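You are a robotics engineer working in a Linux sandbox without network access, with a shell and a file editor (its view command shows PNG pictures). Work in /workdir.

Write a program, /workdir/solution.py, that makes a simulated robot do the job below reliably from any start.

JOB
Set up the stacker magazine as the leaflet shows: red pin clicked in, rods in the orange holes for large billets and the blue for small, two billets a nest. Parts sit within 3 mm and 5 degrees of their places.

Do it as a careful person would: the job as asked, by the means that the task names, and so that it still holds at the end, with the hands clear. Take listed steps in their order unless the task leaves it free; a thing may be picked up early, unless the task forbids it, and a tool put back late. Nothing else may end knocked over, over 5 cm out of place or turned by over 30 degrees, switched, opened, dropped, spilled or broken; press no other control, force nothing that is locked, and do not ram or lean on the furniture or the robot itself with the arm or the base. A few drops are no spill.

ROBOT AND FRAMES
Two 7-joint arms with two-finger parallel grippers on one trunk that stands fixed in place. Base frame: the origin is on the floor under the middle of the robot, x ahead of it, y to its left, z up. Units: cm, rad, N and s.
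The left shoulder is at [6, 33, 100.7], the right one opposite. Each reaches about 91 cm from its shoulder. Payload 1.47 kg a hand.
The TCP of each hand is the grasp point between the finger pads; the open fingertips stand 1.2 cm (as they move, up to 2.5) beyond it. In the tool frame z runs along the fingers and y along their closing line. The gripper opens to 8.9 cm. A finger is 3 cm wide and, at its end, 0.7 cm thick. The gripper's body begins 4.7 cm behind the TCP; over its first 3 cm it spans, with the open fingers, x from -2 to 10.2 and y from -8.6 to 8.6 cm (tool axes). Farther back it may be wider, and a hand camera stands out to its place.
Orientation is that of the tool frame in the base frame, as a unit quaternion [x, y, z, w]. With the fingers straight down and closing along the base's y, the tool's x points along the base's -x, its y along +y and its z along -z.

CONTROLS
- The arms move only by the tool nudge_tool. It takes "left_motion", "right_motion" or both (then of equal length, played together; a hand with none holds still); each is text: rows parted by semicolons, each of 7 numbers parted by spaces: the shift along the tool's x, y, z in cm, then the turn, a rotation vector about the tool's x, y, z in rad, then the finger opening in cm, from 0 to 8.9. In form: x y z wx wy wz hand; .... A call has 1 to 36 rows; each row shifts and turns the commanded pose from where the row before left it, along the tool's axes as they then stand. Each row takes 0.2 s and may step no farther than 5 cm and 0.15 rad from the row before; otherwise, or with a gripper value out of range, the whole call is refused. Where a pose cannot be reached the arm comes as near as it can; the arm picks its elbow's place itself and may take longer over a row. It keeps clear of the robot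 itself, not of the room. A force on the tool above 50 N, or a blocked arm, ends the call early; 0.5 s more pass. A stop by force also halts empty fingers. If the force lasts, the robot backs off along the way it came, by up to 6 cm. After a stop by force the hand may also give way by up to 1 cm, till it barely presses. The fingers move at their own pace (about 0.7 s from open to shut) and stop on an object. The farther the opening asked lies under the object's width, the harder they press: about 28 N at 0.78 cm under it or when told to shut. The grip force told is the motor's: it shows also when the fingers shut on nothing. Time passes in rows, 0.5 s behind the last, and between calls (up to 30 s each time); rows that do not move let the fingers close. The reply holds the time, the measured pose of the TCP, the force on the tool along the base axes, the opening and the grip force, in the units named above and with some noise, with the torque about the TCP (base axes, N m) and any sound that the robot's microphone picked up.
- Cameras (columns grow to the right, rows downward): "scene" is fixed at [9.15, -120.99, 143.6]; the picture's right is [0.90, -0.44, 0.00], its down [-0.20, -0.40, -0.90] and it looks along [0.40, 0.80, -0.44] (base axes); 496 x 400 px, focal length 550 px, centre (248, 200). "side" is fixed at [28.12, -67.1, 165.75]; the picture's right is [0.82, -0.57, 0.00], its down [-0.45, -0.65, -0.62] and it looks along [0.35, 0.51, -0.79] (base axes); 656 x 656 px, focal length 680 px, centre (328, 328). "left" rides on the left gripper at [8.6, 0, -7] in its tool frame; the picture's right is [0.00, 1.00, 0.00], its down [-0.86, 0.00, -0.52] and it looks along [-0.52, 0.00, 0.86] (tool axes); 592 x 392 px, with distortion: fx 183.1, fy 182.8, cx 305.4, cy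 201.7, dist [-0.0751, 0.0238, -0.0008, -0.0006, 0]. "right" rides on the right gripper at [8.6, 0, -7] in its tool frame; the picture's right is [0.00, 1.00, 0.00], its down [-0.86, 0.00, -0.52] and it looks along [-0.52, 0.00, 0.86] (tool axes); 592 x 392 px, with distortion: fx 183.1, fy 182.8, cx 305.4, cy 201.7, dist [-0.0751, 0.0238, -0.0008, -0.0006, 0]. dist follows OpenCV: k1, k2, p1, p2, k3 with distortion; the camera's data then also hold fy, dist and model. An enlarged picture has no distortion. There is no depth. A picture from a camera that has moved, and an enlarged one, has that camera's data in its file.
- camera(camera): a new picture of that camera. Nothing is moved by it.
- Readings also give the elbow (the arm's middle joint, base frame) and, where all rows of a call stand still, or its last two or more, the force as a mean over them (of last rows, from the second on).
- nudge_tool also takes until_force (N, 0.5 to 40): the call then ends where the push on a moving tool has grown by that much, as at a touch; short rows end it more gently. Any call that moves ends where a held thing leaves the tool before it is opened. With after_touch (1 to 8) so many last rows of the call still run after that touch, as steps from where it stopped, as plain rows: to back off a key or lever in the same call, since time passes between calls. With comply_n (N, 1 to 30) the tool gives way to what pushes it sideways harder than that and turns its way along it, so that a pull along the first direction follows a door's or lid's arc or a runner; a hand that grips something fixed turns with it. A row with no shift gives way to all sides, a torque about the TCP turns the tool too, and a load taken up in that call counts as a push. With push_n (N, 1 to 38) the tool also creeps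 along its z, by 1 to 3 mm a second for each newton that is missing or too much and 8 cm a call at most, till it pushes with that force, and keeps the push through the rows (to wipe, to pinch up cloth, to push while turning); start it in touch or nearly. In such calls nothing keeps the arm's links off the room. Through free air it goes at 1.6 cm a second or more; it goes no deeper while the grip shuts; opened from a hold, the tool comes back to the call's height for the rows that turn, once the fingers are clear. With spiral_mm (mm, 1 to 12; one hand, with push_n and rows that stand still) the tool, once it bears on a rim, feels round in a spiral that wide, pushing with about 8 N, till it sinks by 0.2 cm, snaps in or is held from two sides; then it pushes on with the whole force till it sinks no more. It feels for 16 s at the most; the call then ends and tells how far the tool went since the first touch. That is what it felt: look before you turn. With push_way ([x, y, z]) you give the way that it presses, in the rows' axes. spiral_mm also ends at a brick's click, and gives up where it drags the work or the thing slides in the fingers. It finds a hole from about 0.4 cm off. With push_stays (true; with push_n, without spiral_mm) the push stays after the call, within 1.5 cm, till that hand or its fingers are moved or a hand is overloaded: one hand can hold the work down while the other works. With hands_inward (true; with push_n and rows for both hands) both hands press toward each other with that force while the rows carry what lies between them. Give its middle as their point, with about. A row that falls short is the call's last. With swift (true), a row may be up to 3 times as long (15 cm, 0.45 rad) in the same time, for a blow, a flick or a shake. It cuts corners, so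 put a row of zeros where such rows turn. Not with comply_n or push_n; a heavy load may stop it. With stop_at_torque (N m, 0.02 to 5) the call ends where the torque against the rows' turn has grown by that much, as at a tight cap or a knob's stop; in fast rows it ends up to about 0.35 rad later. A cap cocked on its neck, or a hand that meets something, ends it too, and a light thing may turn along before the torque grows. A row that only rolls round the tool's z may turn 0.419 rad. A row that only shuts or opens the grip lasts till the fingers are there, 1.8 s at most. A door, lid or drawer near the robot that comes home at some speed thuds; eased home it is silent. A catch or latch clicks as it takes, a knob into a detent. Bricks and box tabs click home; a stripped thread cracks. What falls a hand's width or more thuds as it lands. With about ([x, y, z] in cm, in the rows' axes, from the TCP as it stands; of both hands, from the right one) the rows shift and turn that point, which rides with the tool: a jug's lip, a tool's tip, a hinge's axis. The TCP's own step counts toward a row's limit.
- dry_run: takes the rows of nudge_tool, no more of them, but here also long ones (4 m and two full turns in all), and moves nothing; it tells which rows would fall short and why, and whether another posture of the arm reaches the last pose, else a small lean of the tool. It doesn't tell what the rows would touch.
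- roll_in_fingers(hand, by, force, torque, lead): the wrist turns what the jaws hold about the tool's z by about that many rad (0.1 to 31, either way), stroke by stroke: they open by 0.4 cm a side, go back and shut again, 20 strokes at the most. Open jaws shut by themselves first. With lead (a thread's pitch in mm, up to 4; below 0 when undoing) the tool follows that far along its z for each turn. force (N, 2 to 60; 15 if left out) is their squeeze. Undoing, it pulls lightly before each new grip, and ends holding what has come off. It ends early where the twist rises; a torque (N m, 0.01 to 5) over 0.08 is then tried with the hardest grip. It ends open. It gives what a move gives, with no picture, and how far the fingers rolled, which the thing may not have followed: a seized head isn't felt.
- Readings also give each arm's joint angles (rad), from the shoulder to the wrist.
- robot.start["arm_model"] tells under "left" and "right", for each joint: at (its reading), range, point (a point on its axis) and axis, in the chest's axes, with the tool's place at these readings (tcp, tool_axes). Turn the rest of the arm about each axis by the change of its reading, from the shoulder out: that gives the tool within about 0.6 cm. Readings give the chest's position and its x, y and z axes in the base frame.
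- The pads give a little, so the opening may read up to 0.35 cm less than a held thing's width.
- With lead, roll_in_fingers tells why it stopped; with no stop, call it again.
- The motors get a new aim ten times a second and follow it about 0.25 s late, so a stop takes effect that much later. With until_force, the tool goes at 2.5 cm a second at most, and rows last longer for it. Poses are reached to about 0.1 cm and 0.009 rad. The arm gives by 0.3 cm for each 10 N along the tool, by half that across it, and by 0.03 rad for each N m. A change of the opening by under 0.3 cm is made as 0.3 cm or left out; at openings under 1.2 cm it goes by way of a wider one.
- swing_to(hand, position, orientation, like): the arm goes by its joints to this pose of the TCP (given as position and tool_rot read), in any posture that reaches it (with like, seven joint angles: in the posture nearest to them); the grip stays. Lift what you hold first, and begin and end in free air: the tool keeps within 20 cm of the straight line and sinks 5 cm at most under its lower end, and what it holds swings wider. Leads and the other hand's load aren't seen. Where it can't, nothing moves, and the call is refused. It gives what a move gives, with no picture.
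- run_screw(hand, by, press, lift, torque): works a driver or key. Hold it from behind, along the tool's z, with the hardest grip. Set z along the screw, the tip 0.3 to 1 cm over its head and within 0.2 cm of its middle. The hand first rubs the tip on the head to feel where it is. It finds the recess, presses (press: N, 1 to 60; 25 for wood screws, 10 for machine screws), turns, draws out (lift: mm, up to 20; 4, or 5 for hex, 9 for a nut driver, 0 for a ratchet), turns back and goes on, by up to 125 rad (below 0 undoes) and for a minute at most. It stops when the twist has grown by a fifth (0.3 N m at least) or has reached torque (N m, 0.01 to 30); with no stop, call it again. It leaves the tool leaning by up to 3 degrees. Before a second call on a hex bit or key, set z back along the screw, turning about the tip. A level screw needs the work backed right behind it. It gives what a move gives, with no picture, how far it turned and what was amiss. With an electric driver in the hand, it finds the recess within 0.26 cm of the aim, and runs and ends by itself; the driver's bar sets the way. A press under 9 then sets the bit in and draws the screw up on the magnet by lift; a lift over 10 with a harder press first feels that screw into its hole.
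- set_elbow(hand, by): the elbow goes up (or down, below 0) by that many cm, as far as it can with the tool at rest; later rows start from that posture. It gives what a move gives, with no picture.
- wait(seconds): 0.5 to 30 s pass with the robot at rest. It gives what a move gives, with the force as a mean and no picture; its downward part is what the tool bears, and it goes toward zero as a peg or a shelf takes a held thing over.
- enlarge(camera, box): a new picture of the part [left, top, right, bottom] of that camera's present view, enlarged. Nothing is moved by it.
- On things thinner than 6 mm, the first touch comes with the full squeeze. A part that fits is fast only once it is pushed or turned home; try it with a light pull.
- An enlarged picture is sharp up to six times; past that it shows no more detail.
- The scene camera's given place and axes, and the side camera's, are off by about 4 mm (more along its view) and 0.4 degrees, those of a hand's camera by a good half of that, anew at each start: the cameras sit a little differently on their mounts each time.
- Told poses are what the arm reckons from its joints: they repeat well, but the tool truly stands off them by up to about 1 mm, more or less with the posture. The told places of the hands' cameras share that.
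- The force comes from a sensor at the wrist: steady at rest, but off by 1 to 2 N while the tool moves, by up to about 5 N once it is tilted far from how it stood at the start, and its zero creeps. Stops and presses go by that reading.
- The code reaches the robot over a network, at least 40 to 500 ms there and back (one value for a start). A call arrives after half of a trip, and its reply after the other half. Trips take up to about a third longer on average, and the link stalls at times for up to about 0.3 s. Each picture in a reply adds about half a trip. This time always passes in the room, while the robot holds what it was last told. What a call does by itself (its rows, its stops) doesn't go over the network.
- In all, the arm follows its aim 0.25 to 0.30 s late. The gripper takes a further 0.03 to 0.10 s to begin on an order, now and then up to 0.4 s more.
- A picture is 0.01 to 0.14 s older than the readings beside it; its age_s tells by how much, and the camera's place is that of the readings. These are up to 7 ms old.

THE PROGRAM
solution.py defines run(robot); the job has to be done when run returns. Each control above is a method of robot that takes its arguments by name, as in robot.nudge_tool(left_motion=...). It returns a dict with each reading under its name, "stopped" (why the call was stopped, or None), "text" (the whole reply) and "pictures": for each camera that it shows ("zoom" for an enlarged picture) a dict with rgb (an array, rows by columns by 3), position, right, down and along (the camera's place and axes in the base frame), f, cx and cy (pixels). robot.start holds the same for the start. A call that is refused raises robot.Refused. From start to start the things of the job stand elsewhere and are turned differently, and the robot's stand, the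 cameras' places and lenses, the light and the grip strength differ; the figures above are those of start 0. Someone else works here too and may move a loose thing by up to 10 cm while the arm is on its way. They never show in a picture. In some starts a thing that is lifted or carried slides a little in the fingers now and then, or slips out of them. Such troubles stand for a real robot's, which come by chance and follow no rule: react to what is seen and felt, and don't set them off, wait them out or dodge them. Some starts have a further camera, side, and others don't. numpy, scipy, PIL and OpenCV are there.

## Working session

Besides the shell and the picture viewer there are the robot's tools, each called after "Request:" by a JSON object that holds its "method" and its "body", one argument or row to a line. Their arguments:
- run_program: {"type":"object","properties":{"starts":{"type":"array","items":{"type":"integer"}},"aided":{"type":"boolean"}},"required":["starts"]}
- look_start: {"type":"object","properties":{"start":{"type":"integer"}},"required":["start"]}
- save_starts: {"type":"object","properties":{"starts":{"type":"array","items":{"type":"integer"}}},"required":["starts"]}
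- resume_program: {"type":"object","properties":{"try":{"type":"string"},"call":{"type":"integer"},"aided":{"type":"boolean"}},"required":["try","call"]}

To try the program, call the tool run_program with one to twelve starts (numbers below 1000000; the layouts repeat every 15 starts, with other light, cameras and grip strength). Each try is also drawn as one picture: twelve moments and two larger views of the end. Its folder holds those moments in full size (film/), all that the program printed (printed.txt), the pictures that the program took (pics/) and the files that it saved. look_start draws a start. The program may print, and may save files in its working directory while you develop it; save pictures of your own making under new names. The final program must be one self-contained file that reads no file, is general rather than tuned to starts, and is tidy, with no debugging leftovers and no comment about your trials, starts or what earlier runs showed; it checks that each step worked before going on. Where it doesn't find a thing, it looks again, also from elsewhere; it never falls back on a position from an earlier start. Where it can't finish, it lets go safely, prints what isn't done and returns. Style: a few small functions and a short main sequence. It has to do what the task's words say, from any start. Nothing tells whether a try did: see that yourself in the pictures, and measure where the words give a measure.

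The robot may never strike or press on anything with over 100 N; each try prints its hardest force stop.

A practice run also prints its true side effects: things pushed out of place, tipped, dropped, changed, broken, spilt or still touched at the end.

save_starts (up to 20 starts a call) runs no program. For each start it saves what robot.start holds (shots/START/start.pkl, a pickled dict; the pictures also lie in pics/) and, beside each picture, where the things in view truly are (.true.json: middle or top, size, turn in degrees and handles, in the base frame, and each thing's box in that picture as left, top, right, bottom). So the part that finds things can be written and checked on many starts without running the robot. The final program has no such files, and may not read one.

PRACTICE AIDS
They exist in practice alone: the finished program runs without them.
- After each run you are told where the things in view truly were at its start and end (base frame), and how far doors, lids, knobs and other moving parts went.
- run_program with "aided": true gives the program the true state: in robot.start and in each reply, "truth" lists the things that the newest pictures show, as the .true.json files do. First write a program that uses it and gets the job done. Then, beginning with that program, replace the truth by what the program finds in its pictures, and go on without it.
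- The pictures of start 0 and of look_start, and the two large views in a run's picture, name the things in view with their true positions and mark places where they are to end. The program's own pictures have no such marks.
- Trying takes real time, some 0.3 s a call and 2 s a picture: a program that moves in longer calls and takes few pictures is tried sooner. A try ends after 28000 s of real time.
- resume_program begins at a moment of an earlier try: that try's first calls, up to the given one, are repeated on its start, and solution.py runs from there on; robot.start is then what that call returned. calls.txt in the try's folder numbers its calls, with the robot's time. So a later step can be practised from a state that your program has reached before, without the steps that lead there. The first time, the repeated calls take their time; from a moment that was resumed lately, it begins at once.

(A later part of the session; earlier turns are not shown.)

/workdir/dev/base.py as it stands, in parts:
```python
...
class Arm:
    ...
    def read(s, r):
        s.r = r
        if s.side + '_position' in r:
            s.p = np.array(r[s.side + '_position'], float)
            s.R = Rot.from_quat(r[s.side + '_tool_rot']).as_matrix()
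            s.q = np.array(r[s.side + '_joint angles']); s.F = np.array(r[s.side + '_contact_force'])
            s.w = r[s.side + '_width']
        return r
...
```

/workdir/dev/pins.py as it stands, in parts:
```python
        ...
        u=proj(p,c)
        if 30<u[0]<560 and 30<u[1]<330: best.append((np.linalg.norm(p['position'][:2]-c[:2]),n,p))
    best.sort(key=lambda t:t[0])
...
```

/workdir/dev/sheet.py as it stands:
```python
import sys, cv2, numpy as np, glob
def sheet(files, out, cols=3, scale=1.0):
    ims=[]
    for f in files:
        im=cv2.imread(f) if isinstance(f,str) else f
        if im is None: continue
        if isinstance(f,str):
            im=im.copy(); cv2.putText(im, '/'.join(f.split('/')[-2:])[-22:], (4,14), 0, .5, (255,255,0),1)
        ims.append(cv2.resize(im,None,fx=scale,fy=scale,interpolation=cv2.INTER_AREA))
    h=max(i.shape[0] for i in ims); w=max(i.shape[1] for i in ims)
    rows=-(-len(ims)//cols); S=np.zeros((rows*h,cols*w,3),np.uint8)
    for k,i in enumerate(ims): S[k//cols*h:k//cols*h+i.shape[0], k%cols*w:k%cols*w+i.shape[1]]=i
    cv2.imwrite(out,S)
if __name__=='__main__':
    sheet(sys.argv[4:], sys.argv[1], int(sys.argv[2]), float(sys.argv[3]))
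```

View /workdir/tmp/a.png

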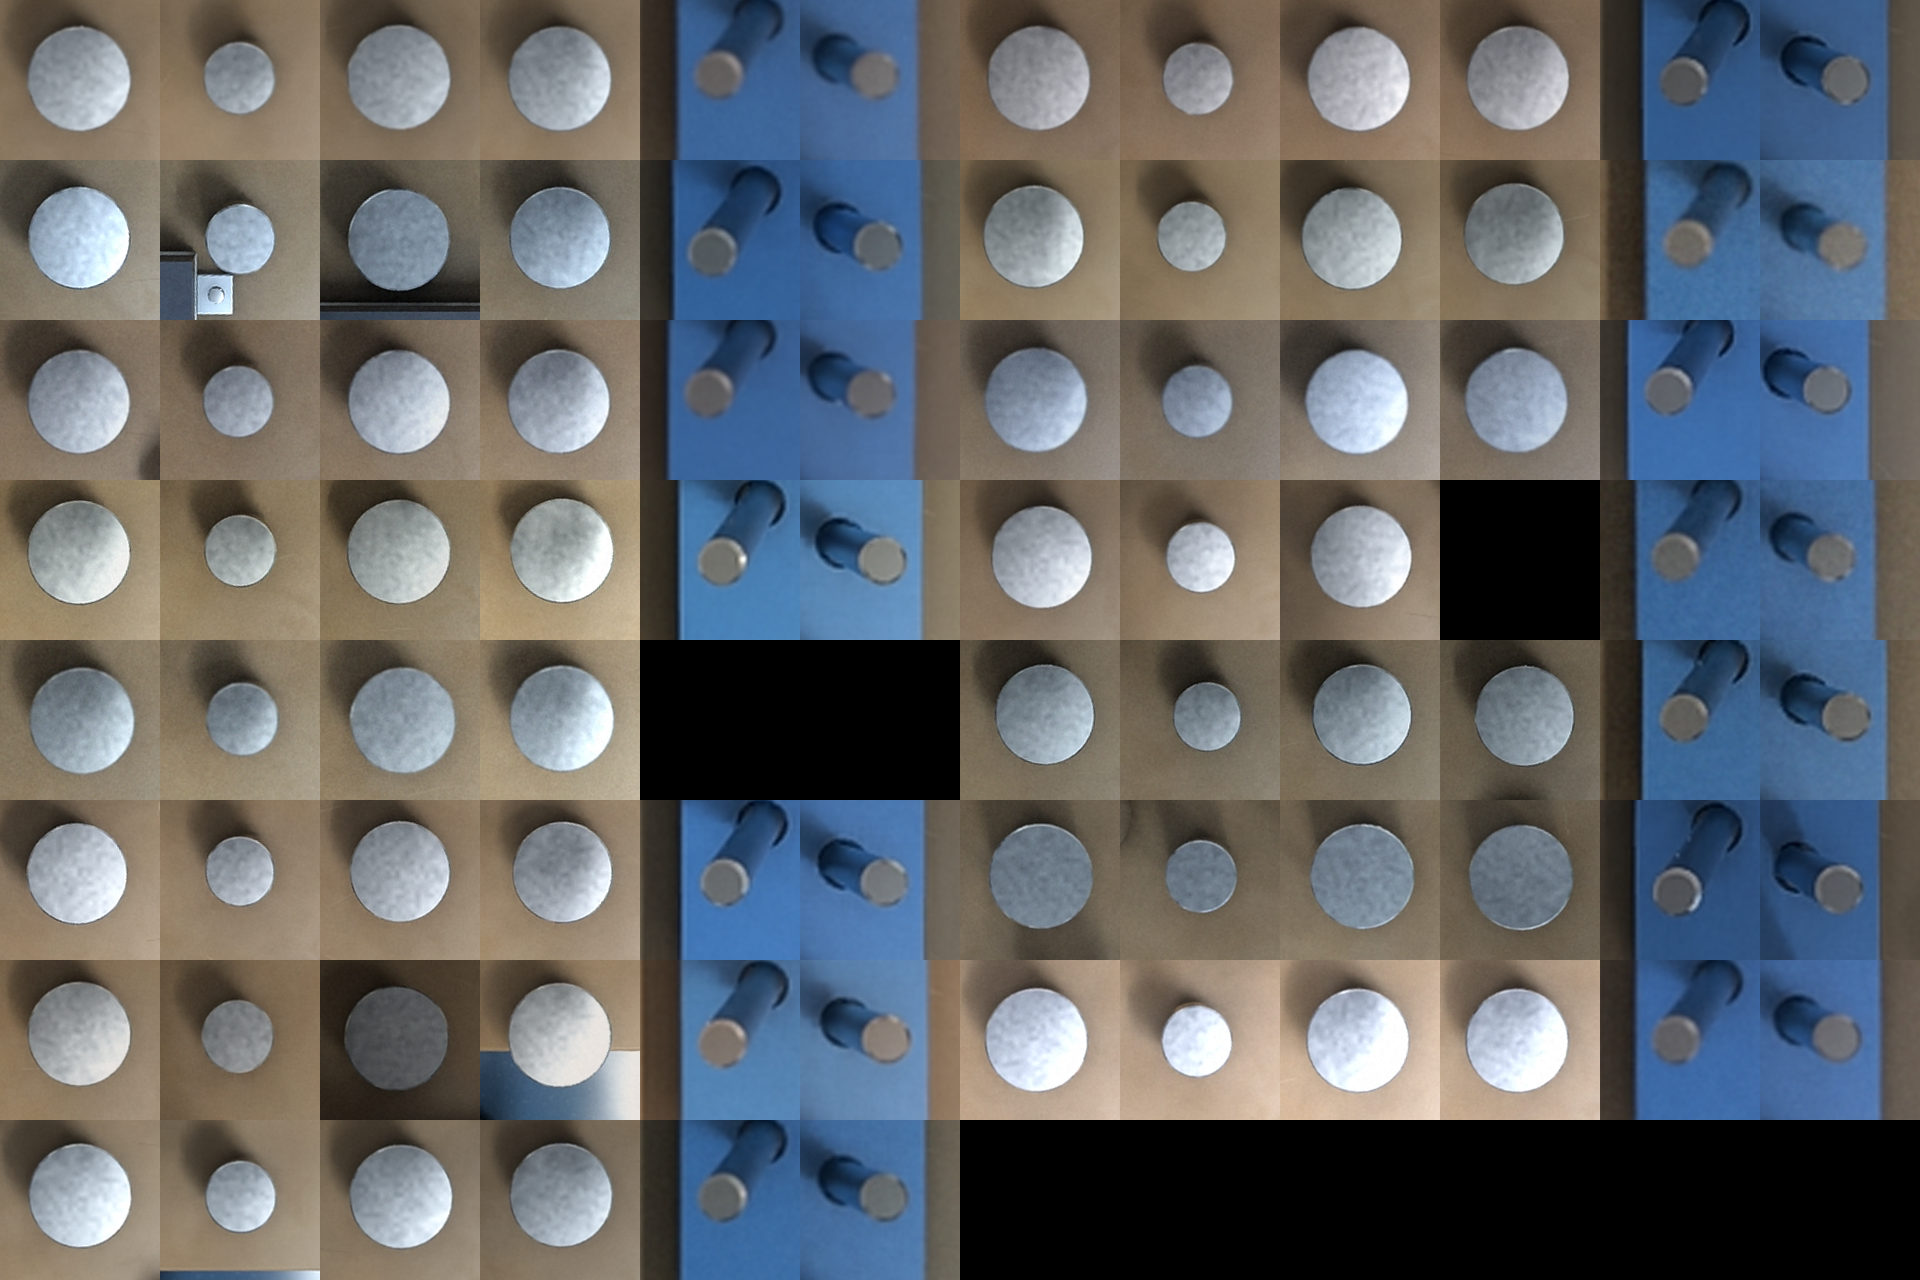

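```bash
cd /workdir; mkdir -p src; cat > src/a_head.py <<'E'
"""Sets up the stacker magazine: the red pin, four guide rods a nest, then two layers of billets."""
import math
from dataclasses import dataclass, field, replace

import cv2
import numpy as np
from scipy.optimize import least_squares
from scipy.spatial.transform import Rotation

DEG = math.pi / 180
UP = np.array([0.0, 0.0, 1.0])

# Sizes of the fixtures in cm; places on them are counted from their middles.
PLATE_SIZE, RACK_SIZE = (16.0, 35.7, 3.2), (28.0, 14.3, 2.5)
NESTS = [(0.0, 11.44), (0.0, 0.0), (0.0, -11.44)]
ORANGE = 3.3 * np.array([(1, 0), (0, 1), (0, -1), (-1, 0)])
BLUE = 2.5 * math.sqrt(0.5) * np.array([(1, 1), (1, -1), (-1, 1), (-1, -1)])
RINGS = [(nest + hole, warmth) for nest in NESTS for holes, warmth in ((ORANGE, 1), (BLUE, -1)) for hole in holes]
RED_HOLE, LABEL = (-5.75, 5.72), (-6.1, 0.0)
RACK_HOLES = [(4.6 * i, 4.6 * j) for i in (-1.5, -0.5, 0.5, 1.5) for j in (-1, 0, 1)]
HOLE_DEPTH, RACK_DEPTH = 2.0, 2.1


def heading(yaw):
    return np.stack([np.cos(yaw), np.sin(yaw), np.zeros_like(yaw)], -1)


def turned(points, yaw):
    return np.asarray(points) @ [[math.cos(yaw), math.sin(yaw)], [-math.sin(yaw), math.cos(yaw)]]


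def on(pose, point, height=0.0):
    """The place in the base frame of a point on a fixture whose top has the pose (x, y, z, yaw)."""
    return np.append(pose[:2] + turned(point, pose[3]), pose[2] + height)


def apart(a, b):
    return math.dist(a[:2], b[:2])

E
cat > src/b_vision.py <<'E'

# ---------------------------------------------------------------- seeing

class View:
    """A hand camera's picture, with the camera's place corrected by its mounting error."""

    def __init__(self, shot, mount):
        axes = np.column_stack([shot["right"], shot["down"], shot["along"]])
        self.shot = shot
        self.origin = shot["position"] + axes @ mount[:3]
        self.axes = axes @ Rotation.from_rotvec(mount[3:]).as_matrix()

    def pixels(self, points):
        local = (points - self.origin) @ self.axes
        return self.shot["f"] * local[..., :2] / np.maximum(local[..., 2:], 0.1) + (self.shot["cx"], self.shot["cy"])

    def colours(self, points):
        """Logarithms of red, green and blue at a 2-D array of places; NaN outside the picture."""
        pixels = self.pixels(points).astype(np.float32)
        image = np.log(self.shot["rgb"].astype(np.float32) + 15)
        return cv2.remap(image, pixels, None, cv2.INTER_LINEAR, borderValue=(math.nan,) * 3)


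def grid(centre, half, step):
    """Places on a level rectangle round the centre, x along the rows and y along the columns."""
    xs, ys = (np.arange(-round(h / step), round(h / step) + 1) * step for h in np.broadcast_to(half, 2))
    return centre + np.stack(np.meshgrid(xs, ys, [0.0], indexing="ij"), -1)[:, :, 0]


def shifted(image, cells):
    """The image moved so that each cell holds what lay so many cells from it."""
    move = np.float32([[1, 0, -cells[1]], [0, 1, -cells[0]]])
    return cv2.warpAffine(image, move, image.shape[1::-1])


def peak(score):
    return np.unravel_index(np.argmax(score), score.shape)


def tones(colours):
    """Brightness and two hues, weighted so that edges of hue count as much as edges of shade."""
    return colours @ np.float32([[0.33, 1.5, 1], [0.33, 0, -1], [0.33, -1.5, 0]])


def ring_map(view, places, step):
    """How well a painted ring fits at each place: up to 1 for an orange one, down to -1 for a blue one."""
    colours = view.colours(places)
    warmth = np.nan_to_num(colours[..., 0] - colours[..., 2])
    radius = np.linalg.norm(grid(0, 1.25, step), axis=-1)
    ring, disc = np.exp(-((radius - 0.92) / 0.16) ** 2), (radius < 1.26) / np.sum(radius < 1.26)
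    kernel = disc * (ring - np.sum(ring * disc))
    spread = cv2.filter2D(warmth ** 2, -1, disc) - cv2.filter2D(warmth, -1, disc) ** 2
    return cv2.filter2D(warmth, -1, kernel) / np.sqrt((np.abs(spread) + 0.004) * np.sum(kernel * ring))


def edge_maps(view, places, step, count=12):
    """For each of some directions, how surely an edge faces that way at each place (0 to 1)."""
    image = cv2.GaussianBlur(tones(view.colours(places)), (0, 0), 0.8)
    gx, gy = np.nan_to_num(np.gradient(image, step, axis=(0, 1)))
    xx, xy, yy = (np.sum(a * b, -1) for a, b in ((gx, gx), (gx, gy), (gy, gy)))
    floor = (0.035 / step) ** 2
    for angle in np.arange(count) * math.pi / count:
        facing = (xx - yy) * math.cos(2 * angle) + 2 * xy * math.sin(2 * angle)
        yield angle, np.maximum(facing / (xx + yy + floor), 0) ** 2


def circle_map(view, places, step, radius):
    """The share of a level circle round each place that runs along an edge."""
    return np.mean([shifted(edges, side * radius / step * heading(angle))
                    for angle, edges in edge_maps(view, places, step) for side in (1, -1)], 0)


def best_pose(maps, pattern, places, step):
    """Where a pattern of (point, weight) fits best in the maps of some views: score and pose."""
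    found = []
    for yaw in np.arange(-20, 21, 2) * DEG:
        score = np.mean([shifted(maps[weight], turned(point, yaw) / step) for point, weight in pattern], 0)
        found.append((score.max(), np.append(places[peak(score)], yaw)))
    return max(found, key=lambda item: item[0])


def fit_circle(view, centre, radius):
    """Fits a level circle to the edge near the given one: centre, radius and the share that lies on the edge."""
    ways = heading(np.arange(60) * 6 * DEG)
    terms = np.column_stack([ways[:, :2], np.ones(len(ways))])
    for reach in (0.3, 0.2):
        offsets = np.arange(-reach, reach, 0.01)
        profile = tones(view.colours(centre + (radius + offsets)[:, None] * ways[:, None]))
        slope = np.gradient(cv2.GaussianBlur(profile, (0, 0), 2.5, sigmaY=0.7), 0.01, axis=1)
        strength = np.nan_to_num(np.linalg.norm(slope, axis=-1))
        edge, clear = offsets[strength.argmax(1)], strength.max(1) > 0.3
        fit = least_squares(lambda p: (terms @ p - edge) * clear, np.zeros(3), loss="cauchy", f_scale=0.03)
        centre, radius = centre + (*fit.x[:2], 0), radius + fit.x[2]
    return centre, radius, np.mean(clear & (np.abs(fit.fun) < 0.07))


def find_circle(view, guess, radius, reach):
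    """The middle of a level disc of that radius within reach of the guess, or None."""
    step = 0.03 + radius / 40
    places = grid(guess, reach + radius + 0.2, step)
    score = circle_map(view, places, step, radius) * (np.linalg.norm(places - guess, axis=-1) <= reach)
    centre, seen_radius, share = fit_circle(view, places[peak(score)], radius)
    good = score.max() > 0.3 and share > 0.55 and abs(seen_radius - radius) < 0.1 + radius / 25
    return centre if good else None


def ring_sightings(view, plate):
    """The plate's rings that this view shows clearly, as (point on the plate, pixel)."""
    found = []
    for point, warmth in RINGS:
        places = grid(on(plate, point), 2.4, 0.03)
        score = warmth * ring_map(view, places, 0.03)[40:-40, 40:-40]
        if score.max() > 0.7:
            found.append((point, view.pixels(places[40:-40, 40:-40][peak(score)])))
    return found


def calibrate(shots, mount, plate):
    """Fits a camera's mounting error and the plate's pose to the rings in some of its pictures."""
    sightings = [(shot, ring_sightings(View(shot, mount), plate)) for shot in shots]
    sightings = [(shot, *map(np.array, zip(*found))) for shot, found in sightings if len(found) > 5]

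    def misfit(p):
        errors = [View(shot, p[:6]).pixels(np.array([on(p[6:], point) for point in points])) - pixels
                  for shot, points, pixels in sightings]
        return np.concatenate([*map(np.ravel, errors), p[:3] / 0.3, p[3:6] / 0.005])

    fit = least_squares(misfit, np.concatenate([mount, plate]), loss="soft_l1", f_scale=0.7)
    return fit.x[:6], fit.x[6:], [len(s[1]) for s in sightings], np.sqrt(np.mean(fit.fun[:-6]**2))

E
cat > dev/lib.py <<'E'
import glob, pickle, json, os, sys, time
sys.path.insert(0,'/workdir/dev')
from sheet import sheet
for f in sorted(glob.glob('/workdir/src/*.py')): exec(compile(open(f).read(), f, 'exec'))
np.set_printoptions(precision=3, suppress=True, linewidth=170)
def load(s,n):
    f=f'/workdir/data/{s}/{n}.pkl'
    return pickle.load(open(f,'rb')) if os.path.exists(f) else None
def truth(s): return json.load(open(f'/workdir/data/{s}/truth.json'))
def gray(a,lo=0,hi=1): return cv2.cvtColor(np.uint8(np.clip((a[::-1,::-1]-lo)/(hi-lo),0,1)*255),cv2.COLOR_GRAY2BGR)
def rgbof(c): return np.uint8(np.clip(np.nan_to_num(np.exp(c)-15),0,255))[::-1,::-1,::-1].copy()
E
cat > dev/t2.py <<'E'
from lib import *
out={}
for s in range(15,30):
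    t0=time.time()
    views=[View(load(s,n),np.zeros(6)) for n in ('SR','SL')]
    res=[]
    for z in np.arange(71,86,1.5):
        pl=grid(np.array([72,0,z]),(25,50),0.25)
        rm=[ring_map(v,pl,0.25) for v in views]
        maps={w:np.mean([np.maximum(w*r,0) for r in rm],0) for w in (1,-1)}
        res.append(best_pose(maps,RINGS,pl,0.25))
    sc,plate=max(res,key=lambda t:t[0])
    print(s,'%.2f'%sc,plate,np.array([r[0] for r in res]).round(2),'%.1fs'%(time.time()-t0))
    for side in 'RL':
        shots=[load(s,side+str(k)) for k in range(3)]; shots=[x for x in shots if x]+[load(s,'S'+side)]
        m,p,n,r=calibrate(shots,np.zeros(6),plate)
        m,p,n,r=calibrate(shots,m,p)
        print('    ',side,m,p,n,'%.2f'%r); out[s,side]=(m,p)
pickle.dump(out,open('tmp/cals.pkl','wb'))
E
python dev/t2.py
```

```text
15 0.16 [72.25 -8.25 77.    0.  ] [0.07 0.07 0.07 0.1  0.16 0.13 0.08 0.06 0.06 0.05] 1.9s
     R [-0.02   0.104  0.257 -0.002  0.002  0.   ] [71.883 -8.483 77.313 -0.   ] [20, 14, 15] 0.23
     L [ 0.115 -0.003  0.099  0.001  0.     0.001] [72.07  -8.527 77.24   0.001] [19, 16, 18] 0.19
16 0.15 [72.25 -8.25 77.    0.  ] [0.08 0.08 0.08 0.09 0.15 0.12 0.09 0.06 0.06 0.05] 1.9s
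     R [-0.035  0.047  0.118 -0.001  0.001 -0.   ] [71.957 -8.444 77.417 -0.003] [19, 11, 15] 0.22
     L [ 0.064 -0.08   0.385 -0.001 -0.001  0.   ] [71.987 -8.632 77.32   0.   ] [18, 15, 18] 0.23
17 0.21 [72.  -3.5 77.   0. ] [0.07 0.08 0.1  0.11 0.21 0.11 0.09 0.06 0.06 0.06] 1.8s
     R [-0.007 -0.022 -0.05   0.     0.001 -0.   ] [72.032 -3.506 77.187 -0.001] [16, 14, 14] 0.23
     L [ 0.128 -0.043  0.658  0.002 -0.     0.002] [71.927 -3.44  77.301  0.004] [14, 8, 13] 0.23
18 0.18 [72. -8. 77.  0.] [0.08 0.08 0.08 0.11 0.18 0.09 0.08 0.06 0.06 0.05] 2.0s
     R [ 0.269  0.125 -0.153  0.002  0.002 -0.002] [71.907 -8.48  77.225  0.004] [20, 13, 13] 0.33
     L [-0.058 -0.162  0.03   0.001 -0.003  0.   ] [71.973 -8.467 77.199  0.001] [15, 15, 17] 0.21
19 0.19 [72.   -8.25 77.    0.  ] [0.07 0.07 0.08 0.1  0.19 0.12 0.08 0.06 0.06 0.05] 1.9s
     R [ 0.064 -0.159  0.226  0.001  0.001  0.   ] [72.026 -8.497 77.209  0.004] [15, 12, 12] 0.20
     L [ 0.222  0.061  0.541 -0.001  0.002 -0.002] [72.066 -8.514 77.134 -0.002] [14, 12, 14] 0.27
20 0.13 [71.5 -4.  78.5  0. ] [0.07 0.07 0.08 0.1  0.13 0.13 0.07 0.06 0.06 0.05] 1.9s
     R [ 0.077 -0.039  0.116 -0.001  0.001  0.003] [71.842 -3.456 77.337  0.002] [15, 10, 12] 0.28
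     L [ 0.15   0.143  0.187 -0.     0.005 -0.001] [72.043 -3.435 77.275  0.003] [12, 8, 12] 0.19
21 0.18 [72.5 -4.  78.5  0. ] [0.07 0.08 0.08 0.09 0.16 0.18 0.08 0.06 0.06 0.05] 2.0s
     R [ 0.076  0.401  0.394 -0.002  0.002  0.   ] [71.968 -3.591 77.252 -0.001] [12, 9, 6] 0.19
     L [0. 0. 0. 0. 0. 0.] [72.5 -4.  78.5  0. ] [] nan
22 0.13 [72.25 11.5  77.    0.  ] [0.07 0.07 0.08 0.09 0.13 0.09 0.06 0.05 0.05 0.05] 1.9s
     R [ 0.099  0.058  0.049  0.001 -0.002  0.001] [72.079 11.368 77.115  0.001] [19, 15, 14] 0.24
     L [-0.046 -0.062  0.002  0.     0.001  0.002] [72.143 11.691 77.302  0.001] [14, 8, 13] 0.43
23 0.12 [ 72.  -19.   78.5   0. ] [0.07 0.07 0.07 0.08 0.12 0.12 0.07 0.06 0.05 0.06] 1.9s
     R [-0.052 -0.004  0.692 -0.002 -0.     0.002] [ 72.041 -18.591  77.183   0.   ] [15, 8, 11] 0.26
     L [ 0.026  0.307  0.017 -0.001  0.     0.   ] [ 71.8   -18.534  77.903   0.   ] [14, 10] 0.20
24 0.25 [72.25 -9.   77.    0.  ] [0.08 0.09 0.1  0.14 0.25 0.1  0.08 0.06 0.06 0.05] 1.9s
     R [-0.016  0.207 -0.464 -0.002 -0.001  0.001] [71.949 -8.71  77.272 -0.001] [16, 12, 13] 0.24
     L [-0.047  0.093  0.448 -0.001 -0.002  0.   ] [71.937 -8.488 77.24  -0.001] [16, 11, 15] 0.18
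25 0.19 [72.5 -8.5 77.   0. ] [0.08 0.08 0.1  0.14 0.19 0.11 0.07 0.06 0.05 0.05] 2.0s
     R [ 0.085  0.288 -0.225 -0.002  0.    -0.   ] [71.995 -8.578 77.214 -0.006] [14, 11, 8] 0.19
     L [-0.187  0.009  0.186  0.     0.     0.   ] [71.915 -8.411 77.347 -0.002] [12, 11, 10] 0.19
26 0.18 [72.25 -8.25 77.    0.  ] [0.07 0.08 0.09 0.12 0.18 0.17 0.09 0.07 0.06 0.06] 1.9s
     R [-0.023  0.093  0.282 -0.002  0.002 -0.001] [72.065 -8.496 77.274  0.006] [20, 16, 15] 0.24
     L [-0.004 -0.263  0.398  0.002  0.005 -0.001] [72.083 -8.525 77.234  0.004] [22, 10, 24] 0.26
27 0.13 [72.25 -9.5  77.    0.  ] [0.07 0.07 0.07 0.09 0.13 0.11 0.08 0.06 0.05 0.05] 2.1s
     R [ 0.02   0.329  0.016 -0.001  0.001  0.   ] [71.888 -9.951 77.647 -0.   ] [6, 8] 0.16
     L [0. 0. 0. 0. 0. 0.] [72.25 -9.5  77.    0.  ] [] nan
28 0.13 [ 72. -13.  77.   0.] [0.07 0.08 0.07 0.09 0.13 0.1  0.08 0.06 0.06 0.05] 2.0s
     R [ 0.105 -0.123  0.28   0.     0.004 -0.   ] [ 72.055 -13.566  77.154   0.003] [14, 9, 10] 0.19
     L [ 0.032 -0.014  0.319  0.001 -0.     0.001] [ 72.046 -13.419  77.304  -0.   ] [16, 10, 14] 0.15
29 0.19 [72.25 -3.5  77.    0.  ] [0.07 0.08 0.09 0.09 0.19 0.13 0.08 0.07 0.06 0.05] 2.0s
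     R [-0.068  0.171  0.338 -0.    -0.001  0.   ] [72.003 -3.484 77.169 -0.   ] [17, 16, 14] 0.25
     L [ 0.028  0.161  0.373 -0.003  0.    -0.003] [71.833 -3.541 77.264  0.   ] [16, 8, 15] 0.40
numpy/_core/fromnumeric.py:3860: RuntimeWarning: Mean of empty slice.
  return _methods._mean(a, axis=axis, dtype=dtype,
numpy/_core/_methods.py:144: RuntimeWarning: invalid value encountered in scalar divide
  ret = ret.dtype.type(ret / rcount)
```

```bash
cd /workdir; cat > dev/t3.py <<'E'
from lib import *
cals=pickle.load(open('tmp/cals.pkl','rb'))
ims=[]
for s,side,n in [(15,'R','R0'),(20,'L','L1'),(26,'L','L0'),(22,'R','SR')]:
    m,p=cals[s,side]; v=View(load(s,n),m)
    pl=grid(p[:3],(8,18),0.06); c=v.colours(pl)
    ims+= [rgbof(c),gray(np.nan_to_num(c[...,0]-c[...,2]),-1.5,1.5),gray(ring_map(v,pl,0.06),-1,1)]
    rr=np.arange(0.4,1.4,0.05)
    for w in (1,-1):
        P=np.array([v.colours(on(p,pt)+rr[:,None]*heading(np.arange(24)*15*DEG)[:,None]) for pt,ww in RINGS if ww==w])
        print(s,n,w); print((np.exp(np.nanmedian(P,(0,1)))-15).round().astype(int).T)
print(rr)
sheet(ims,'tmp/a.png',3)
E
python dev/t3.py
```

```text
15 R0 1
[[ 16  19  25  31  41  62 101 155 202 230 238 223 188 140  96  70  57  54  54  56]
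 [ 17  20  25  29  32  42  67 103 134 153 156 150 130 100  72  58  56  59  62  63]
 [ 19  23  28  30  29  31  42  59  73  74  75  78  77  67  58  56  62  68  72  72]]
15 R0 -1
[[ 13  15  20  23  25  30  45  67  85  93  94  93  82  65  52  47  50  55  58  58]
 [ 14  17  22  28  35  49  77 114 148 167 170 162 138 106  77  62  58  58  61  63]
 [ 19  22  29  37  50  72 110 159 205 233 239 223 189 144 105  80  71  67  67  67]]
20 L1 1
[[ 16  18  21  29  35  41  64 125 198 221 221 218 180 108  65  55  53  51  51  52]
 [ 16  18  23  30  34  32  44  92 150 163 161 164 140  84  56  55  59  59  60  60]
 [ 23  26  29  38  41  33  32  60  95  93  86  98  94  65  53  64  74  76  78  78]]
20 L1 -1
[[  9  12  16  22  25  21  28  59 103 108 105 110  97  55  40  46  51  52  53  53]
 [ 11  15  20  27  34  36  53 101 161 176 175 175 148  89  60  59  59  59  60  60]
 [ 26  30  36  45  53  60  84 138 204 223 223 220 188 122  85  80  79  77  76  76]]
26 L0 1
[[ 10  12  17  29  34  35  51 115 191 213 212 210 172 100  58  50  48  46  46  47]
 [ 11  13  19  31  33  27  33  78 136 145 142 145 125  73  46  49  52  52  54  54]
 [ 14  18  25  35  37  25  21  47  79  75  68  82  81  52  42  55  63  65  65  66]]
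26 L0 -1
[[ 10  10  16  25  27  18  20  51  86  88  84  90  83  47  34  41  46  47  47  47]
 [ 11  13  19  29  33  30  41  89 143 155 154 155 132  78  52  51  53  52  53  53]
 [ 18  20  27  38  44  47  69 128 197 218 218 215 178 111  74  67  66  64  64  64]]
22 SR 1
[[ 18  25  36  50  71  92 116 131 127 117 109 115 120  95  73  64  57  55  50  48]
 [ 11  14  19  28  42  57  74  88  84  79  74  73  81  70  63  54  51  50  48  45]
 [ 12  11  12  15  23  33  46  57  60  55  52  51  52  57  54  51  51  50  48  47]]
22 SR -1
[[  9   9   9  13  19  28  40  52  58  57  53  54  59  60  58  51  45  43  42  39]
 [ 15  17  23  31  41  53  70  88  90  85  83  86  90  87  76  64  57  51  49  47]
 [ 25  32  42  55  69  85 109 130 129 125 123 128 130 124 104  82  71  59  60  56]]
[0.4  0.45 0.5  0.55 0.6  0.65 0.7  0.75 0.8  0.85 0.9  0.95 1.   1.05 1.1  1.15 1.2  1.25 1.3  1.35]
```

View /workdir/tmp/a.png

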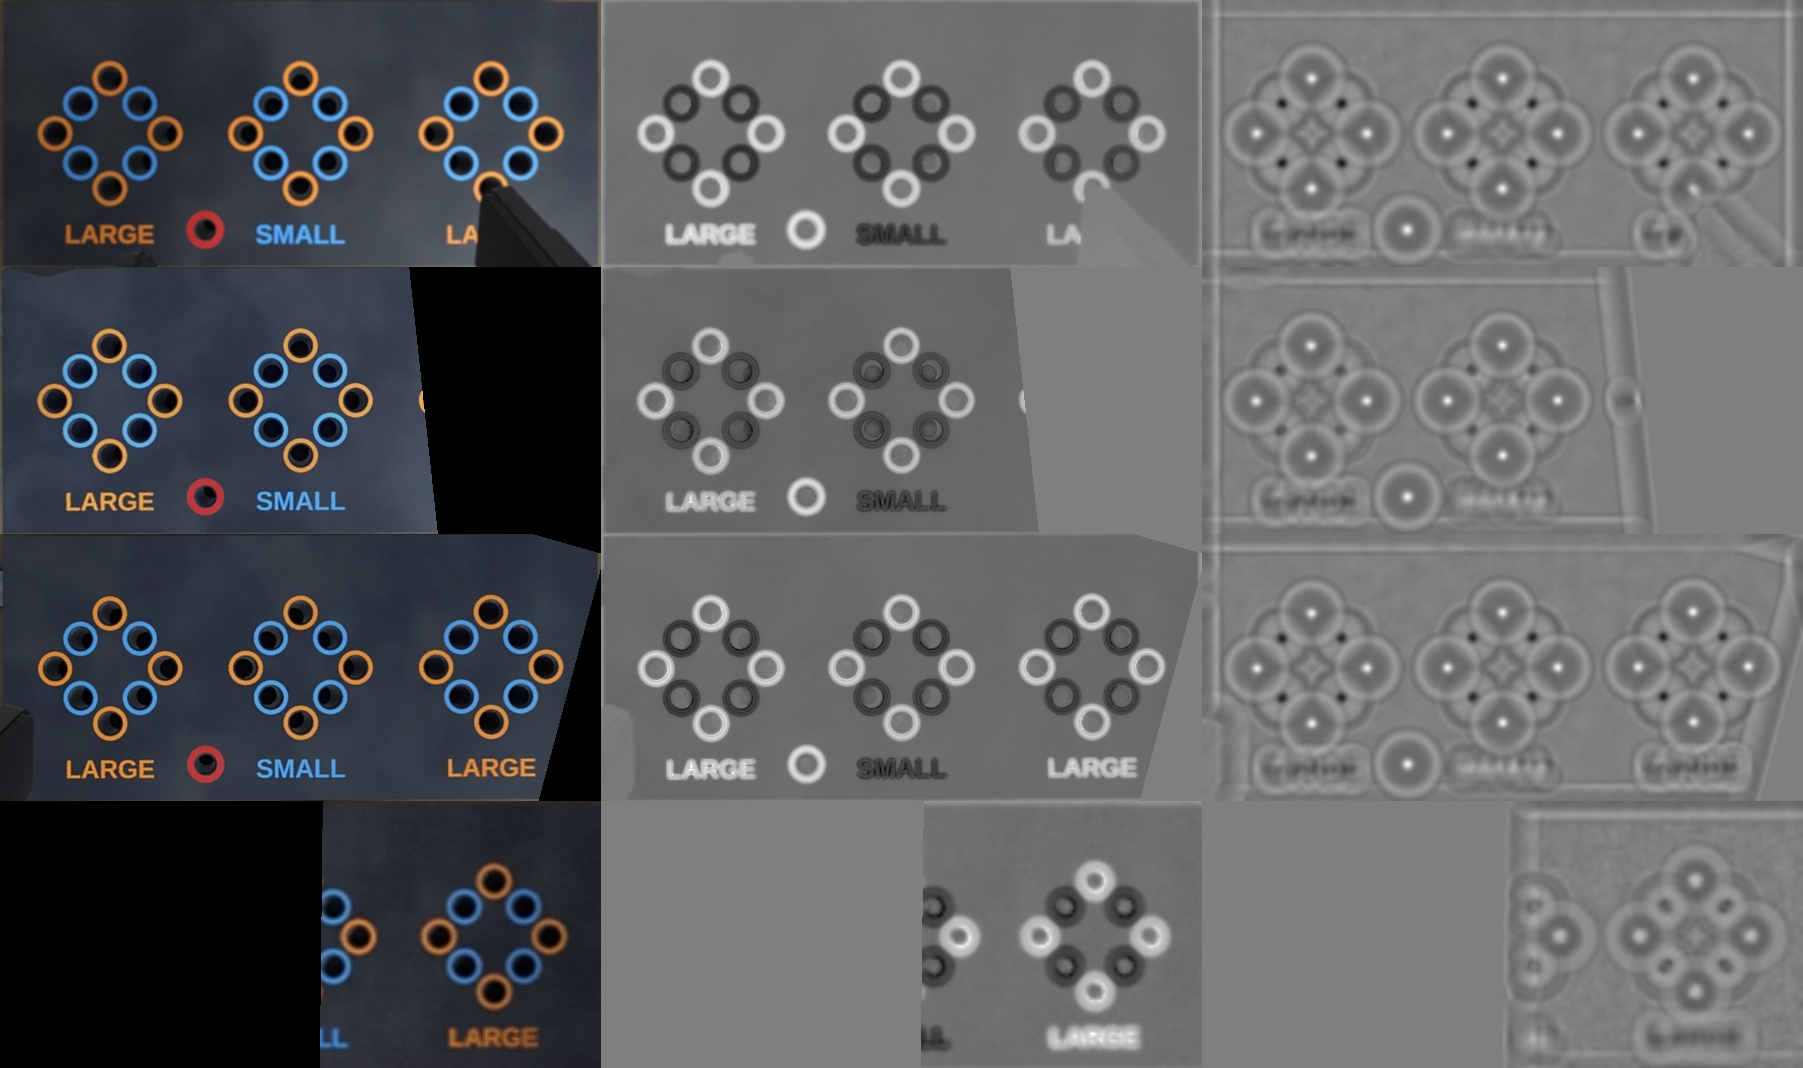

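```bash
cd /workdir; python - <<'E'
import re
s=open('src/b_vision.py').read()
s=s.replace('''    colours = view.colours(places)
    warmth = np.nan_to_num(colours[..., 0] - colours[..., 2])
''','''    warmth = np.nan_to_num(np.exp(view.colours(places)) @ np.float32([1, 0, -1]))
''').replace("(radius - 0.92) / 0.16","(radius - 0.89) / 0.17").replace("+ 0.004)","+ 50)")
s=s.replace('''def best_pose(maps, pattern, places, step):
    """Where a pattern of (point, weight) fits best in the maps of some views: score and pose."""
    found = []
    for yaw in np.arange(-20, 21, 2) * DEG:
        score = np.mean([shifted(maps[weight], turned(point, yaw) / step) for point, weight in pattern], 0)
''','''def best_pose(pattern, places, step):
    """Where a pattern of (point, map) collects the most from its maps: that score and the pose."""
    pattern = [(point, cv2.GaussianBlur(cv2.dilate(score, None), (0, 0), 1)) for point, score in pattern]
    found = []
    for yaw in np.arange(-20, 21, 2) * DEG:
        score = np.mean([shifted(score, turned(point, yaw) / step) for point, score in pattern], 0)
''')
s=s.replace("grid(on(plate, point), 2.4, 0.03)","grid(on(plate, point), 2.7, 0.03)").replace("> 0.7:","> 0.75:")
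open('src/b_vision.py','w').write(s)
s=open('dev/t2.py').read()
s=s.replace("np.mean([np.maximum(w*r,0) for r in rm],0)","np.max([w*r for r in rm],0)").replace("best_pose(maps,RINGS,pl,0.25)","best_pose([(p,maps[w]) for p,w in RINGS],pl,0.25)")
open('dev/t2.py','w').write(s)
E
python dev/t2.py
```

```text
15 0.69 [72.25 -8.25 77.    0.  ] [0.28 0.3  0.35 0.46 0.69 0.64 0.36 0.28 0.23 0.17] 2.3s
     R [-0.     0.095  0.25  -0.003  0.001 -0.001] [71.883 -8.485 77.302  0.001] [23, 20, 23, 24] 0.20
     L [0.061 0.051 0.112 0.003 0.003 0.003] [72.056 -8.533 77.229 -0.001] [24, 16, 24, 19] 0.26
16 0.69 [72.25 -8.5  77.    0.  ] [0.27 0.3  0.34 0.48 0.69 0.63 0.39 0.29 0.24 0.19] 2.2s
     R [-0.001  0.049  0.126 -0.001 -0.001 -0.004] [71.957 -8.443 77.391  0.001] [23, 21, 23, 24] 0.21
     L [ 0.062 -0.109  0.358 -0.003 -0.001  0.004] [71.967 -8.634 77.317 -0.003] [24, 16, 24, 19] 0.20
17 0.73 [72.  -3.5 77.   0. ] [0.29 0.3  0.35 0.51 0.73 0.61 0.4  0.3  0.25 0.19] 2.2s
     R [ 0.044 -0.024 -0.097 -0.    -0.001 -0.002] [72.026 -3.499 77.205  0.001] [23, 21, 24, 21] 0.24
     L [ 0.125 -0.002  0.671  0.003 -0.     0.007] [71.901 -3.447 77.274 -0.001] [24, 16, 23, 23] 0.25
18 0.70 [72.   -8.25 77.    0.  ] [0.27 0.32 0.38 0.53 0.7  0.55 0.33 0.27 0.22 0.17] 2.3s
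     R [ 0.3    0.113 -0.205  0.001  0.001 -0.001] [71.896 -8.47  77.263  0.003] [23, 21, 23, 24] 0.30
     L [-0.06  -0.163  0.042  0.    -0.003  0.001] [71.966 -8.47  77.185 -0.001] [24, 16, 24, 17] 0.25
19 0.70 [72.  -8.5 77.   0. ] [0.27 0.29 0.34 0.48 0.7  0.53 0.36 0.28 0.24 0.18] 2.2s
     R [ 0.17  -0.15   0.235  0.001 -0.003  0.001] [72.026 -8.498 77.193  0.003] [23, 21, 23, 24] 0.25
     L [ 0.191  0.046  0.576 -0.001  0.004 -0.005] [72.089 -8.515 77.108  0.001] [24, 16, 24, 19] 0.29
20 0.69 [72. -3. 77.  0.] [0.28 0.3  0.35 0.52 0.69 0.54 0.34 0.26 0.23 0.18] 2.3s
     R [0.1   0.012 0.136 0.001 0.001 0.005] [71.852 -3.463 77.307  0.   ] [23, 21, 24, 21] 0.29
     L [0.027 0.15  0.22  0.    0.01  0.001] [72.046 -3.447 77.248  0.001] [24, 16, 24, 24] 0.25
21 0.65 [72.   -3.75 77.    0.  ] [0.26 0.3  0.33 0.45 0.65 0.59 0.39 0.28 0.22 0.19] 2.3s
     R [ 0.078  0.349  0.399 -0.004  0.003 -0.   ] [71.981 -3.594 77.204 -0.001] [23, 20, 23, 21] 0.19
     L [-0.031 -0.091  0.353  0.     0.002  0.003] [71.975 -3.573 77.234 -0.002] [24, 16, 23, 24] 0.22
22 0.66 [72.25 11.75 77.    0.  ] [0.28 0.28 0.32 0.47 0.66 0.58 0.35 0.26 0.21 0.18] 2.2s
     R [ 0.18   0.139  0.015  0.004 -0.005  0.002] [72.073 11.377 77.137  0.   ] [22, 21, 24, 9] 0.25
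     L [-0.003 -0.087  0.002 -0.001 -0.001  0.014] [72.081 11.68  77.281 -0.011] [24, 16, 24, 24] 0.36
23 0.66 [ 72.   -18.75  78.5    0.  ] [0.26 0.3  0.31 0.41 0.65 0.66 0.37 0.29 0.23 0.18] 2.2s
     R [ 0.019  0.05   0.725  0.    -0.003 -0.002] [ 72.044 -18.592  77.15    0.004] [24, 20, 23, 24] 0.26
     L [ 0.109  0.324  0.047 -0.001 -0.003  0.002] [ 71.782 -18.52   77.851  -0.002] [24, 16, 11] 0.22
24 0.69 [72.25 -9.   77.    0.  ] [0.28 0.32 0.38 0.58 0.69 0.57 0.41 0.29 0.24 0.19] 2.2s
     R [ 0.007  0.238 -0.513 -0.001 -0.002  0.001] [71.939 -8.702 77.305 -0.002] [23, 21, 23, 24] 0.23
     L [-0.07   0.103  0.456 -0.001 -0.001 -0.   ] [71.948 -8.487 77.22   0.   ] [24, 16, 23, 19] 0.21
25 0.71 [72.25 -8.75 77.    0.  ] [0.26 0.3  0.36 0.55 0.71 0.55 0.34 0.28 0.23 0.18] 2.2s
     R [ 0.139  0.249 -0.294 -0.003 -0.002 -0.006] [71.99  -8.559 77.251  0.   ] [23, 21, 23, 24] 0.20
     L [-0.285  0.023  0.193  0.001  0.004 -0.   ] [71.924 -8.407 77.32  -0.001] [24, 16, 23, 19] 0.24
26 0.71 [72.   -8.25 77.    0.  ] [0.26 0.29 0.33 0.47 0.71 0.67 0.38 0.29 0.25 0.19] 2.2s
     R [0.018 0.139 0.258 0.    0.    0.003] [72.061 -8.488 77.279  0.002] [23, 21, 23, 24] 0.27
     L [-0.104 -0.28   0.439  0.002  0.008  0.003] [72.071 -8.527 77.209  0.   ] [24, 16, 24, 19] 0.24
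27 0.64 [72.25  1.5  77.    0.  ] [0.27 0.29 0.33 0.42 0.64 0.64 0.38 0.27 0.21 0.17] 2.2s
     R [ 0.138  0.344  0.262  0.001 -0.003 -0.   ] [71.927  1.459 77.334  0.   ] [22, 21, 24, 16] 0.23
     L [ 0.019 -0.137  0.592 -0.002 -0.002  0.005] [72.08   1.44  77.231 -0.001] [24, 16, 23, 19] 0.21
28 0.71 [ 72.   -13.25  77.     0.  ] [0.27 0.3  0.35 0.43 0.71 0.65 0.36 0.28 0.23 0.18] 2.3s
     R [ 0.085 -0.082  0.28   0.002  0.004  0.002] [ 72.048 -13.568  77.141   0.001] [21, 20, 23, 24] 0.22
     L [-0.016  0.029  0.338  0.003  0.002  0.001] [ 72.043 -13.423  77.289  -0.001] [24, 16, 24, 16] 0.24
29 0.71 [72.25 -3.5  77.    0.  ] [0.27 0.29 0.34 0.46 0.71 0.58 0.36 0.29 0.24 0.18] 2.2s
     R [-0.031  0.259  0.328  0.003 -0.003  0.   ] [72.008 -3.483 77.172 -0.001] [23, 21, 24, 21] 0.26
     L [-0.04   0.119  0.404 -0.004  0.003 -0.004] [71.857 -3.534 77.235  0.002] [24, 16, 24, 23] 0.36
```

```bash
cd /workdir; cat > dev/t4.py <<'E'
from lib import *
cals=pickle.load(open('tmp/cals.pkl','rb'))
ims=[]
def peaks(score,places,floor,space):
    score=score.copy(); out=[]
    while score.max()>floor and len(out)<20:
        p=places[peak(score)]; out.append((score.max(),p)); score[np.linalg.norm(places-p,axis=-1)<space]=0
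    return out
for s in range(15,30):
    T=truth(s); t0=time.time()
    views=[View(load(s,'S'+n),cals[s,n][0]) for n in 'RL']
    st=0.15
    pl=grid(np.array([72,0,78.]),(28,75),st)
    M={r:np.max([circle_map(v,pl,st,r) for v in views],0) for r in (2.58,1.78)}
    print(s,'L',np.array([p[0] for p in peaks(M[2.58],pl,0.15,3)][:7]).round(2),'S',np.array([p[0] for p in peaks(M[1.78],pl,0.15,3)][:6]).round(2), end=' ')
    st=0.1
    pl2=grid(np.array([72,20,83.4]),(20,45),st)
    Mr=np.max([circle_map(v,pl2,st,0.56) for v in views],0)
    sc,rack=best_pose([(p,Mr) for p in RACK_HOLES],pl2,st)
    print('rack %.2f'%sc,rack,'%.1fs'%(time.time()-t0))
    if s in (15,20,27): ims+=[gray(M[2.58],0,.7),gray(M[1.78],0,.7),gray(Mr,0,.7)]
    B=[t for t in T if 'billet' in t['name'] and t['centre'][1]<0]
    e=[]
    for k,b in enumerate(B):
        v=View(load(s,f'B{k}'),cals[s,'R'][0]); r=2.6 if 'large' in b['name'] else 1.8
        g=np.array([*b['centre'][:2],78.]); c=find_circle(v,g+(.7,-.5,0),r,2)
        f=fit_circle(v,g if c is None else c,r)
        e.append(str(None if c is None else (c-g)[:2].round(2))+' %.2f %.2f'%f[1:])
    print('     ',*e)
    if load(s,'K0'):
        v=View(load(s,'K0'),cals[s,'L'][0]); e=[]
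        for t in T:
            if 'rod' in t['name']:
                g=np.array([*t['centre'][:2],83.4]); c=find_circle(v,g+(.3,.3,0),.56,1)
                f=fit_circle(v,g if c is None else c,.56)
                e.append([*((c-g)[:2] if c is not None else [np.nan]*2),f[1],f[2]])
        e=np.array(e); print('      rods mean',np.nanmean(e,0),'sd',np.nanstd(e,0),'miss',np.isnan(e[:,0]).sum(), 'minshare',e[:,3].min().round(2))
sheet(ims,'tmp/a.png',3,.6)
E
python dev/t4.py
```

```text
15 L [0.95 0.94 0.94 0.91 0.45 0.45 0.4 ] S [0.94 0.92 0.5  0.44 0.4  0.39] rack 0.81 [70.  23.9 83.4  0. ] 1.2s
      [-0.06  0.02] 2.57 1.00 [-0.02  0.04] 1.78 1.00 [0.01 0.04] 2.57 1.00 [-0.05 -0.01] 2.56 1.00
      rods mean [ 0.104 -0.048  0.616  0.999] sd [0.08  0.057 0.018 0.005] miss 0 minshare 0.98
16 L [0.95 0.94 0.92 0.92 0.39 0.39 0.39] S [0.92 0.91 0.52 0.43 0.41 0.4 ] rack 0.82 [70.1 23.8 83.4  0. ] 1.0s
      [0.06 0.07] 2.58 1.00 [0.03 0.12] 1.78 0.98 [-0.    0.07] 2.56 1.00 [0.05 0.11] 2.57 1.00
      rods mean [ 0.057 -0.15   0.6    0.985] sd [0.046 0.036 0.016 0.023] miss 0 minshare 0.93
17 L [0.94 0.93 0.93 0.65 0.41 0.4  0.39] S [0.93 0.87 0.49 0.4  0.4  0.4 ] rack 0.77 [69.9 28.9 83.4  0. ] 1.0s
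      [0.15 0.03] 2.54 1.00 [ 0.07 -0.04] 1.75 0.93 [0.02 0.01] 2.57 0.92 [ 0.13 -0.04] 2.53 0.98
      rods mean [-0.078  0.015  0.608  0.989] sd [0.058 0.044 0.014 0.017] miss 0 minshare 0.95
18 L [0.95 0.94 0.94 0.93 0.44 0.39 0.39] S [0.92 0.9  0.63 0.44 0.43 0.42] rack 0.79 [69.9 23.9 83.4  0. ] 1.0s
      [0.01 0.04] 2.55 1.00 [0.03 0.12] 1.75 0.97 [0.02 0.09] 2.54 1.00 [0.1  0.05] 2.54 1.00
      rods mean [-0.017 -0.003  0.614  0.997] sd [0.093 0.064 0.018 0.009] miss 0 minshare 0.97
19 L [0.95 0.94 0.92 0.92 0.4  0.39 0.39] S [0.94 0.92 0.46 0.44 0.43 0.41] rack 0.80 [70.  23.9 83.4  0. ] 1.0s
      [ 0.13 -0.05] 2.53 1.00 [ 0.13 -0.03] 1.76 0.97 [ 0.13 -0.  ] 2.53 1.00 [ 0.13 -0.08] 2.54 1.00
      rods mean [ 0.087 -0.059  0.606  0.996] sd [0.109 0.078 0.017 0.01 ] miss 0 minshare 0.97
20 L [0.93 0.9  0.9  0.9  0.43 0.4  0.4 ] S [0.94 0.94 0.57 0.46 0.4  0.39] rack 0.77 [70.  28.9 83.4  0. ] 1.0s
      [0.02 0.11] 2.57 1.00 [-0.06  0.05] 1.78 1.00 [-0.05  0.08] 2.56 1.00 [-0.   0.1] 2.57 1.00
      rods mean [0.084 0.04  0.594 0.986] sd [0.073 0.053 0.016 0.021] miss 0 minshare 0.93
21 L [0.93 0.9  0.9  0.8  0.42 0.39 0.38] S [0.92 0.71 0.6  0.48 0.44 0.4 ] rack 0.78 [70.  28.8 83.4  0. ] 1.0s
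      [-0.01 -0.03] 2.52 1.00 [ 0.06 -0.04] 1.75 1.00 [ 0.02 -0.05] 2.53 1.00 [ 0.07 -0.09] 2.53 1.00
      rods mean [ 0.081 -0.071  0.596  0.994] sd [0.072 0.053 0.013 0.012] miss 0 minshare 0.97
22 L [0.95 0.94 0.93 0.91 0.4  0.4  0.38] S [0.92 0.91 0.48 0.42 0.4  0.38] rack 0.72 [70.3 44.  83.4  0. ] 1.0s
      [ 0.1  -0.16] 2.53 0.97 [ 0.11 -0.11] 1.74 1.00 [ 0.14 -0.13] 2.53 1.00
      rods mean [0.1   0.191 0.611 0.992] sd [0.061 0.061 0.015 0.019] miss 0 minshare 0.93
23 L [0.93 0.92 0.92 0.49 0.4  0.4  0.39] S [0.92 0.92 0.46 0.44 0.44 0.42] rack 0.76 [69.9 13.8 83.4  0. ] 1.0s
      [ 0.04 -0.09] 2.55 1.00 [ 0.11 -0.11] 1.76 1.00 [ 0.12 -0.13] 2.55 1.00 [ 0.14 -0.08] 2.53 0.98
24 L [0.94 0.94 0.94 0.92 0.44 0.41 0.4 ] S [0.95 0.91 0.56 0.44 0.43 0.42] rack 0.82 [69.9 23.9 83.4  0. ] 1.0s
      [-0.01 -0.17] 2.54 1.00 [-0.08 -0.21] 1.75 0.97 [-0.01 -0.04] 2.55 0.88 [-0.08 -0.16] 2.55 1.00
      rods mean [-0.038 -0.027  0.596  0.985] sd [0.072 0.05  0.012 0.022] miss 0 minshare 0.95
25 L [0.94 0.93 0.93 0.92 0.4  0.4  0.39] S [0.94 0.93 0.56 0.45 0.41 0.41] rack 0.82 [69.9 24.  83.4  0. ] 1.1s
      [ 0.03 -0.04] 2.54 1.00 [ 0.09 -0.01] 1.75 0.93 [ 0.08 -0.08] 2.54 0.98 [ 0.05 -0.09] 2.54 1.00
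      rods mean [-0.061  0.073  0.6    0.983] sd [0.05  0.034 0.014 0.032] miss 0 minshare 0.9
26 L [0.94 0.94 0.93 0.92 0.39 0.39 0.38] S [0.93 0.92 0.45 0.41 0.4  0.4 ] rack 0.79 [70.  23.9 83.4  0. ] 1.0s
      [ 0.08 -0.06] 2.59 1.00 [ 0.07 -0.05] 1.79 1.00 [ 0.07 -0.11] 2.58 1.00 [ 0.04 -0.05] 2.59 0.98
      rods mean [ 0.086 -0.047  0.603  0.993] sd [0.068 0.049 0.008 0.013] miss 0 minshare 0.97
27 L [0.94 0.94 0.94 0.91 0.41 0.39 0.39] S [0.94 0.91 0.52 0.45 0.39 0.38] rack 0.77 [70.1 33.8 83.4  0. ] 0.9s
      [ 0.02 -0.03] 2.55 1.00 [-0.06  0.01] 1.78 1.00 [-0.13  0.04] 2.56 0.85 [-0.05 -0.05] 2.55 0.93
      rods mean [ 0.112 -0.067  0.605  0.996] sd [0.066 0.049 0.013 0.01 ] miss 0 minshare 0.97
28 L [0.93 0.92 0.88 0.67 0.39 0.39 0.39] S [0.94 0.93 0.6  0.41 0.39 0.37] rack 0.82 [70.  19.1 83.4  0. ] 0.9s
      [ 0.14 -0.02] 2.53 1.00 [0.14 0.03] 1.74 1.00 [ 0.12 -0.09] 2.52 1.00 [ 0.11 -0.06] 2.53 0.98
      rods mean [0.085 0.061 0.608 0.996] sd [0.064 0.047 0.019 0.01 ] miss 0 minshare 0.97
29 L [0.94 0.94 0.93 0.83 0.39 0.39 0.39] S [0.94 0.9  0.41 0.41 0.39 0.38] rack 0.77 [69.8 28.8 83.4  0. ] 0.9s
      [0.07 0.08] 2.53 1.00 [0.05 0.06] 1.74 1.00 [0.04 0.05] 2.53 0.97 [0.14 0.06] 2.53 1.00
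      rods mean [-0.14  -0.115  0.602  0.992] sd [0.076 0.054 0.016 0.016] miss 0 minshare 0.95
```

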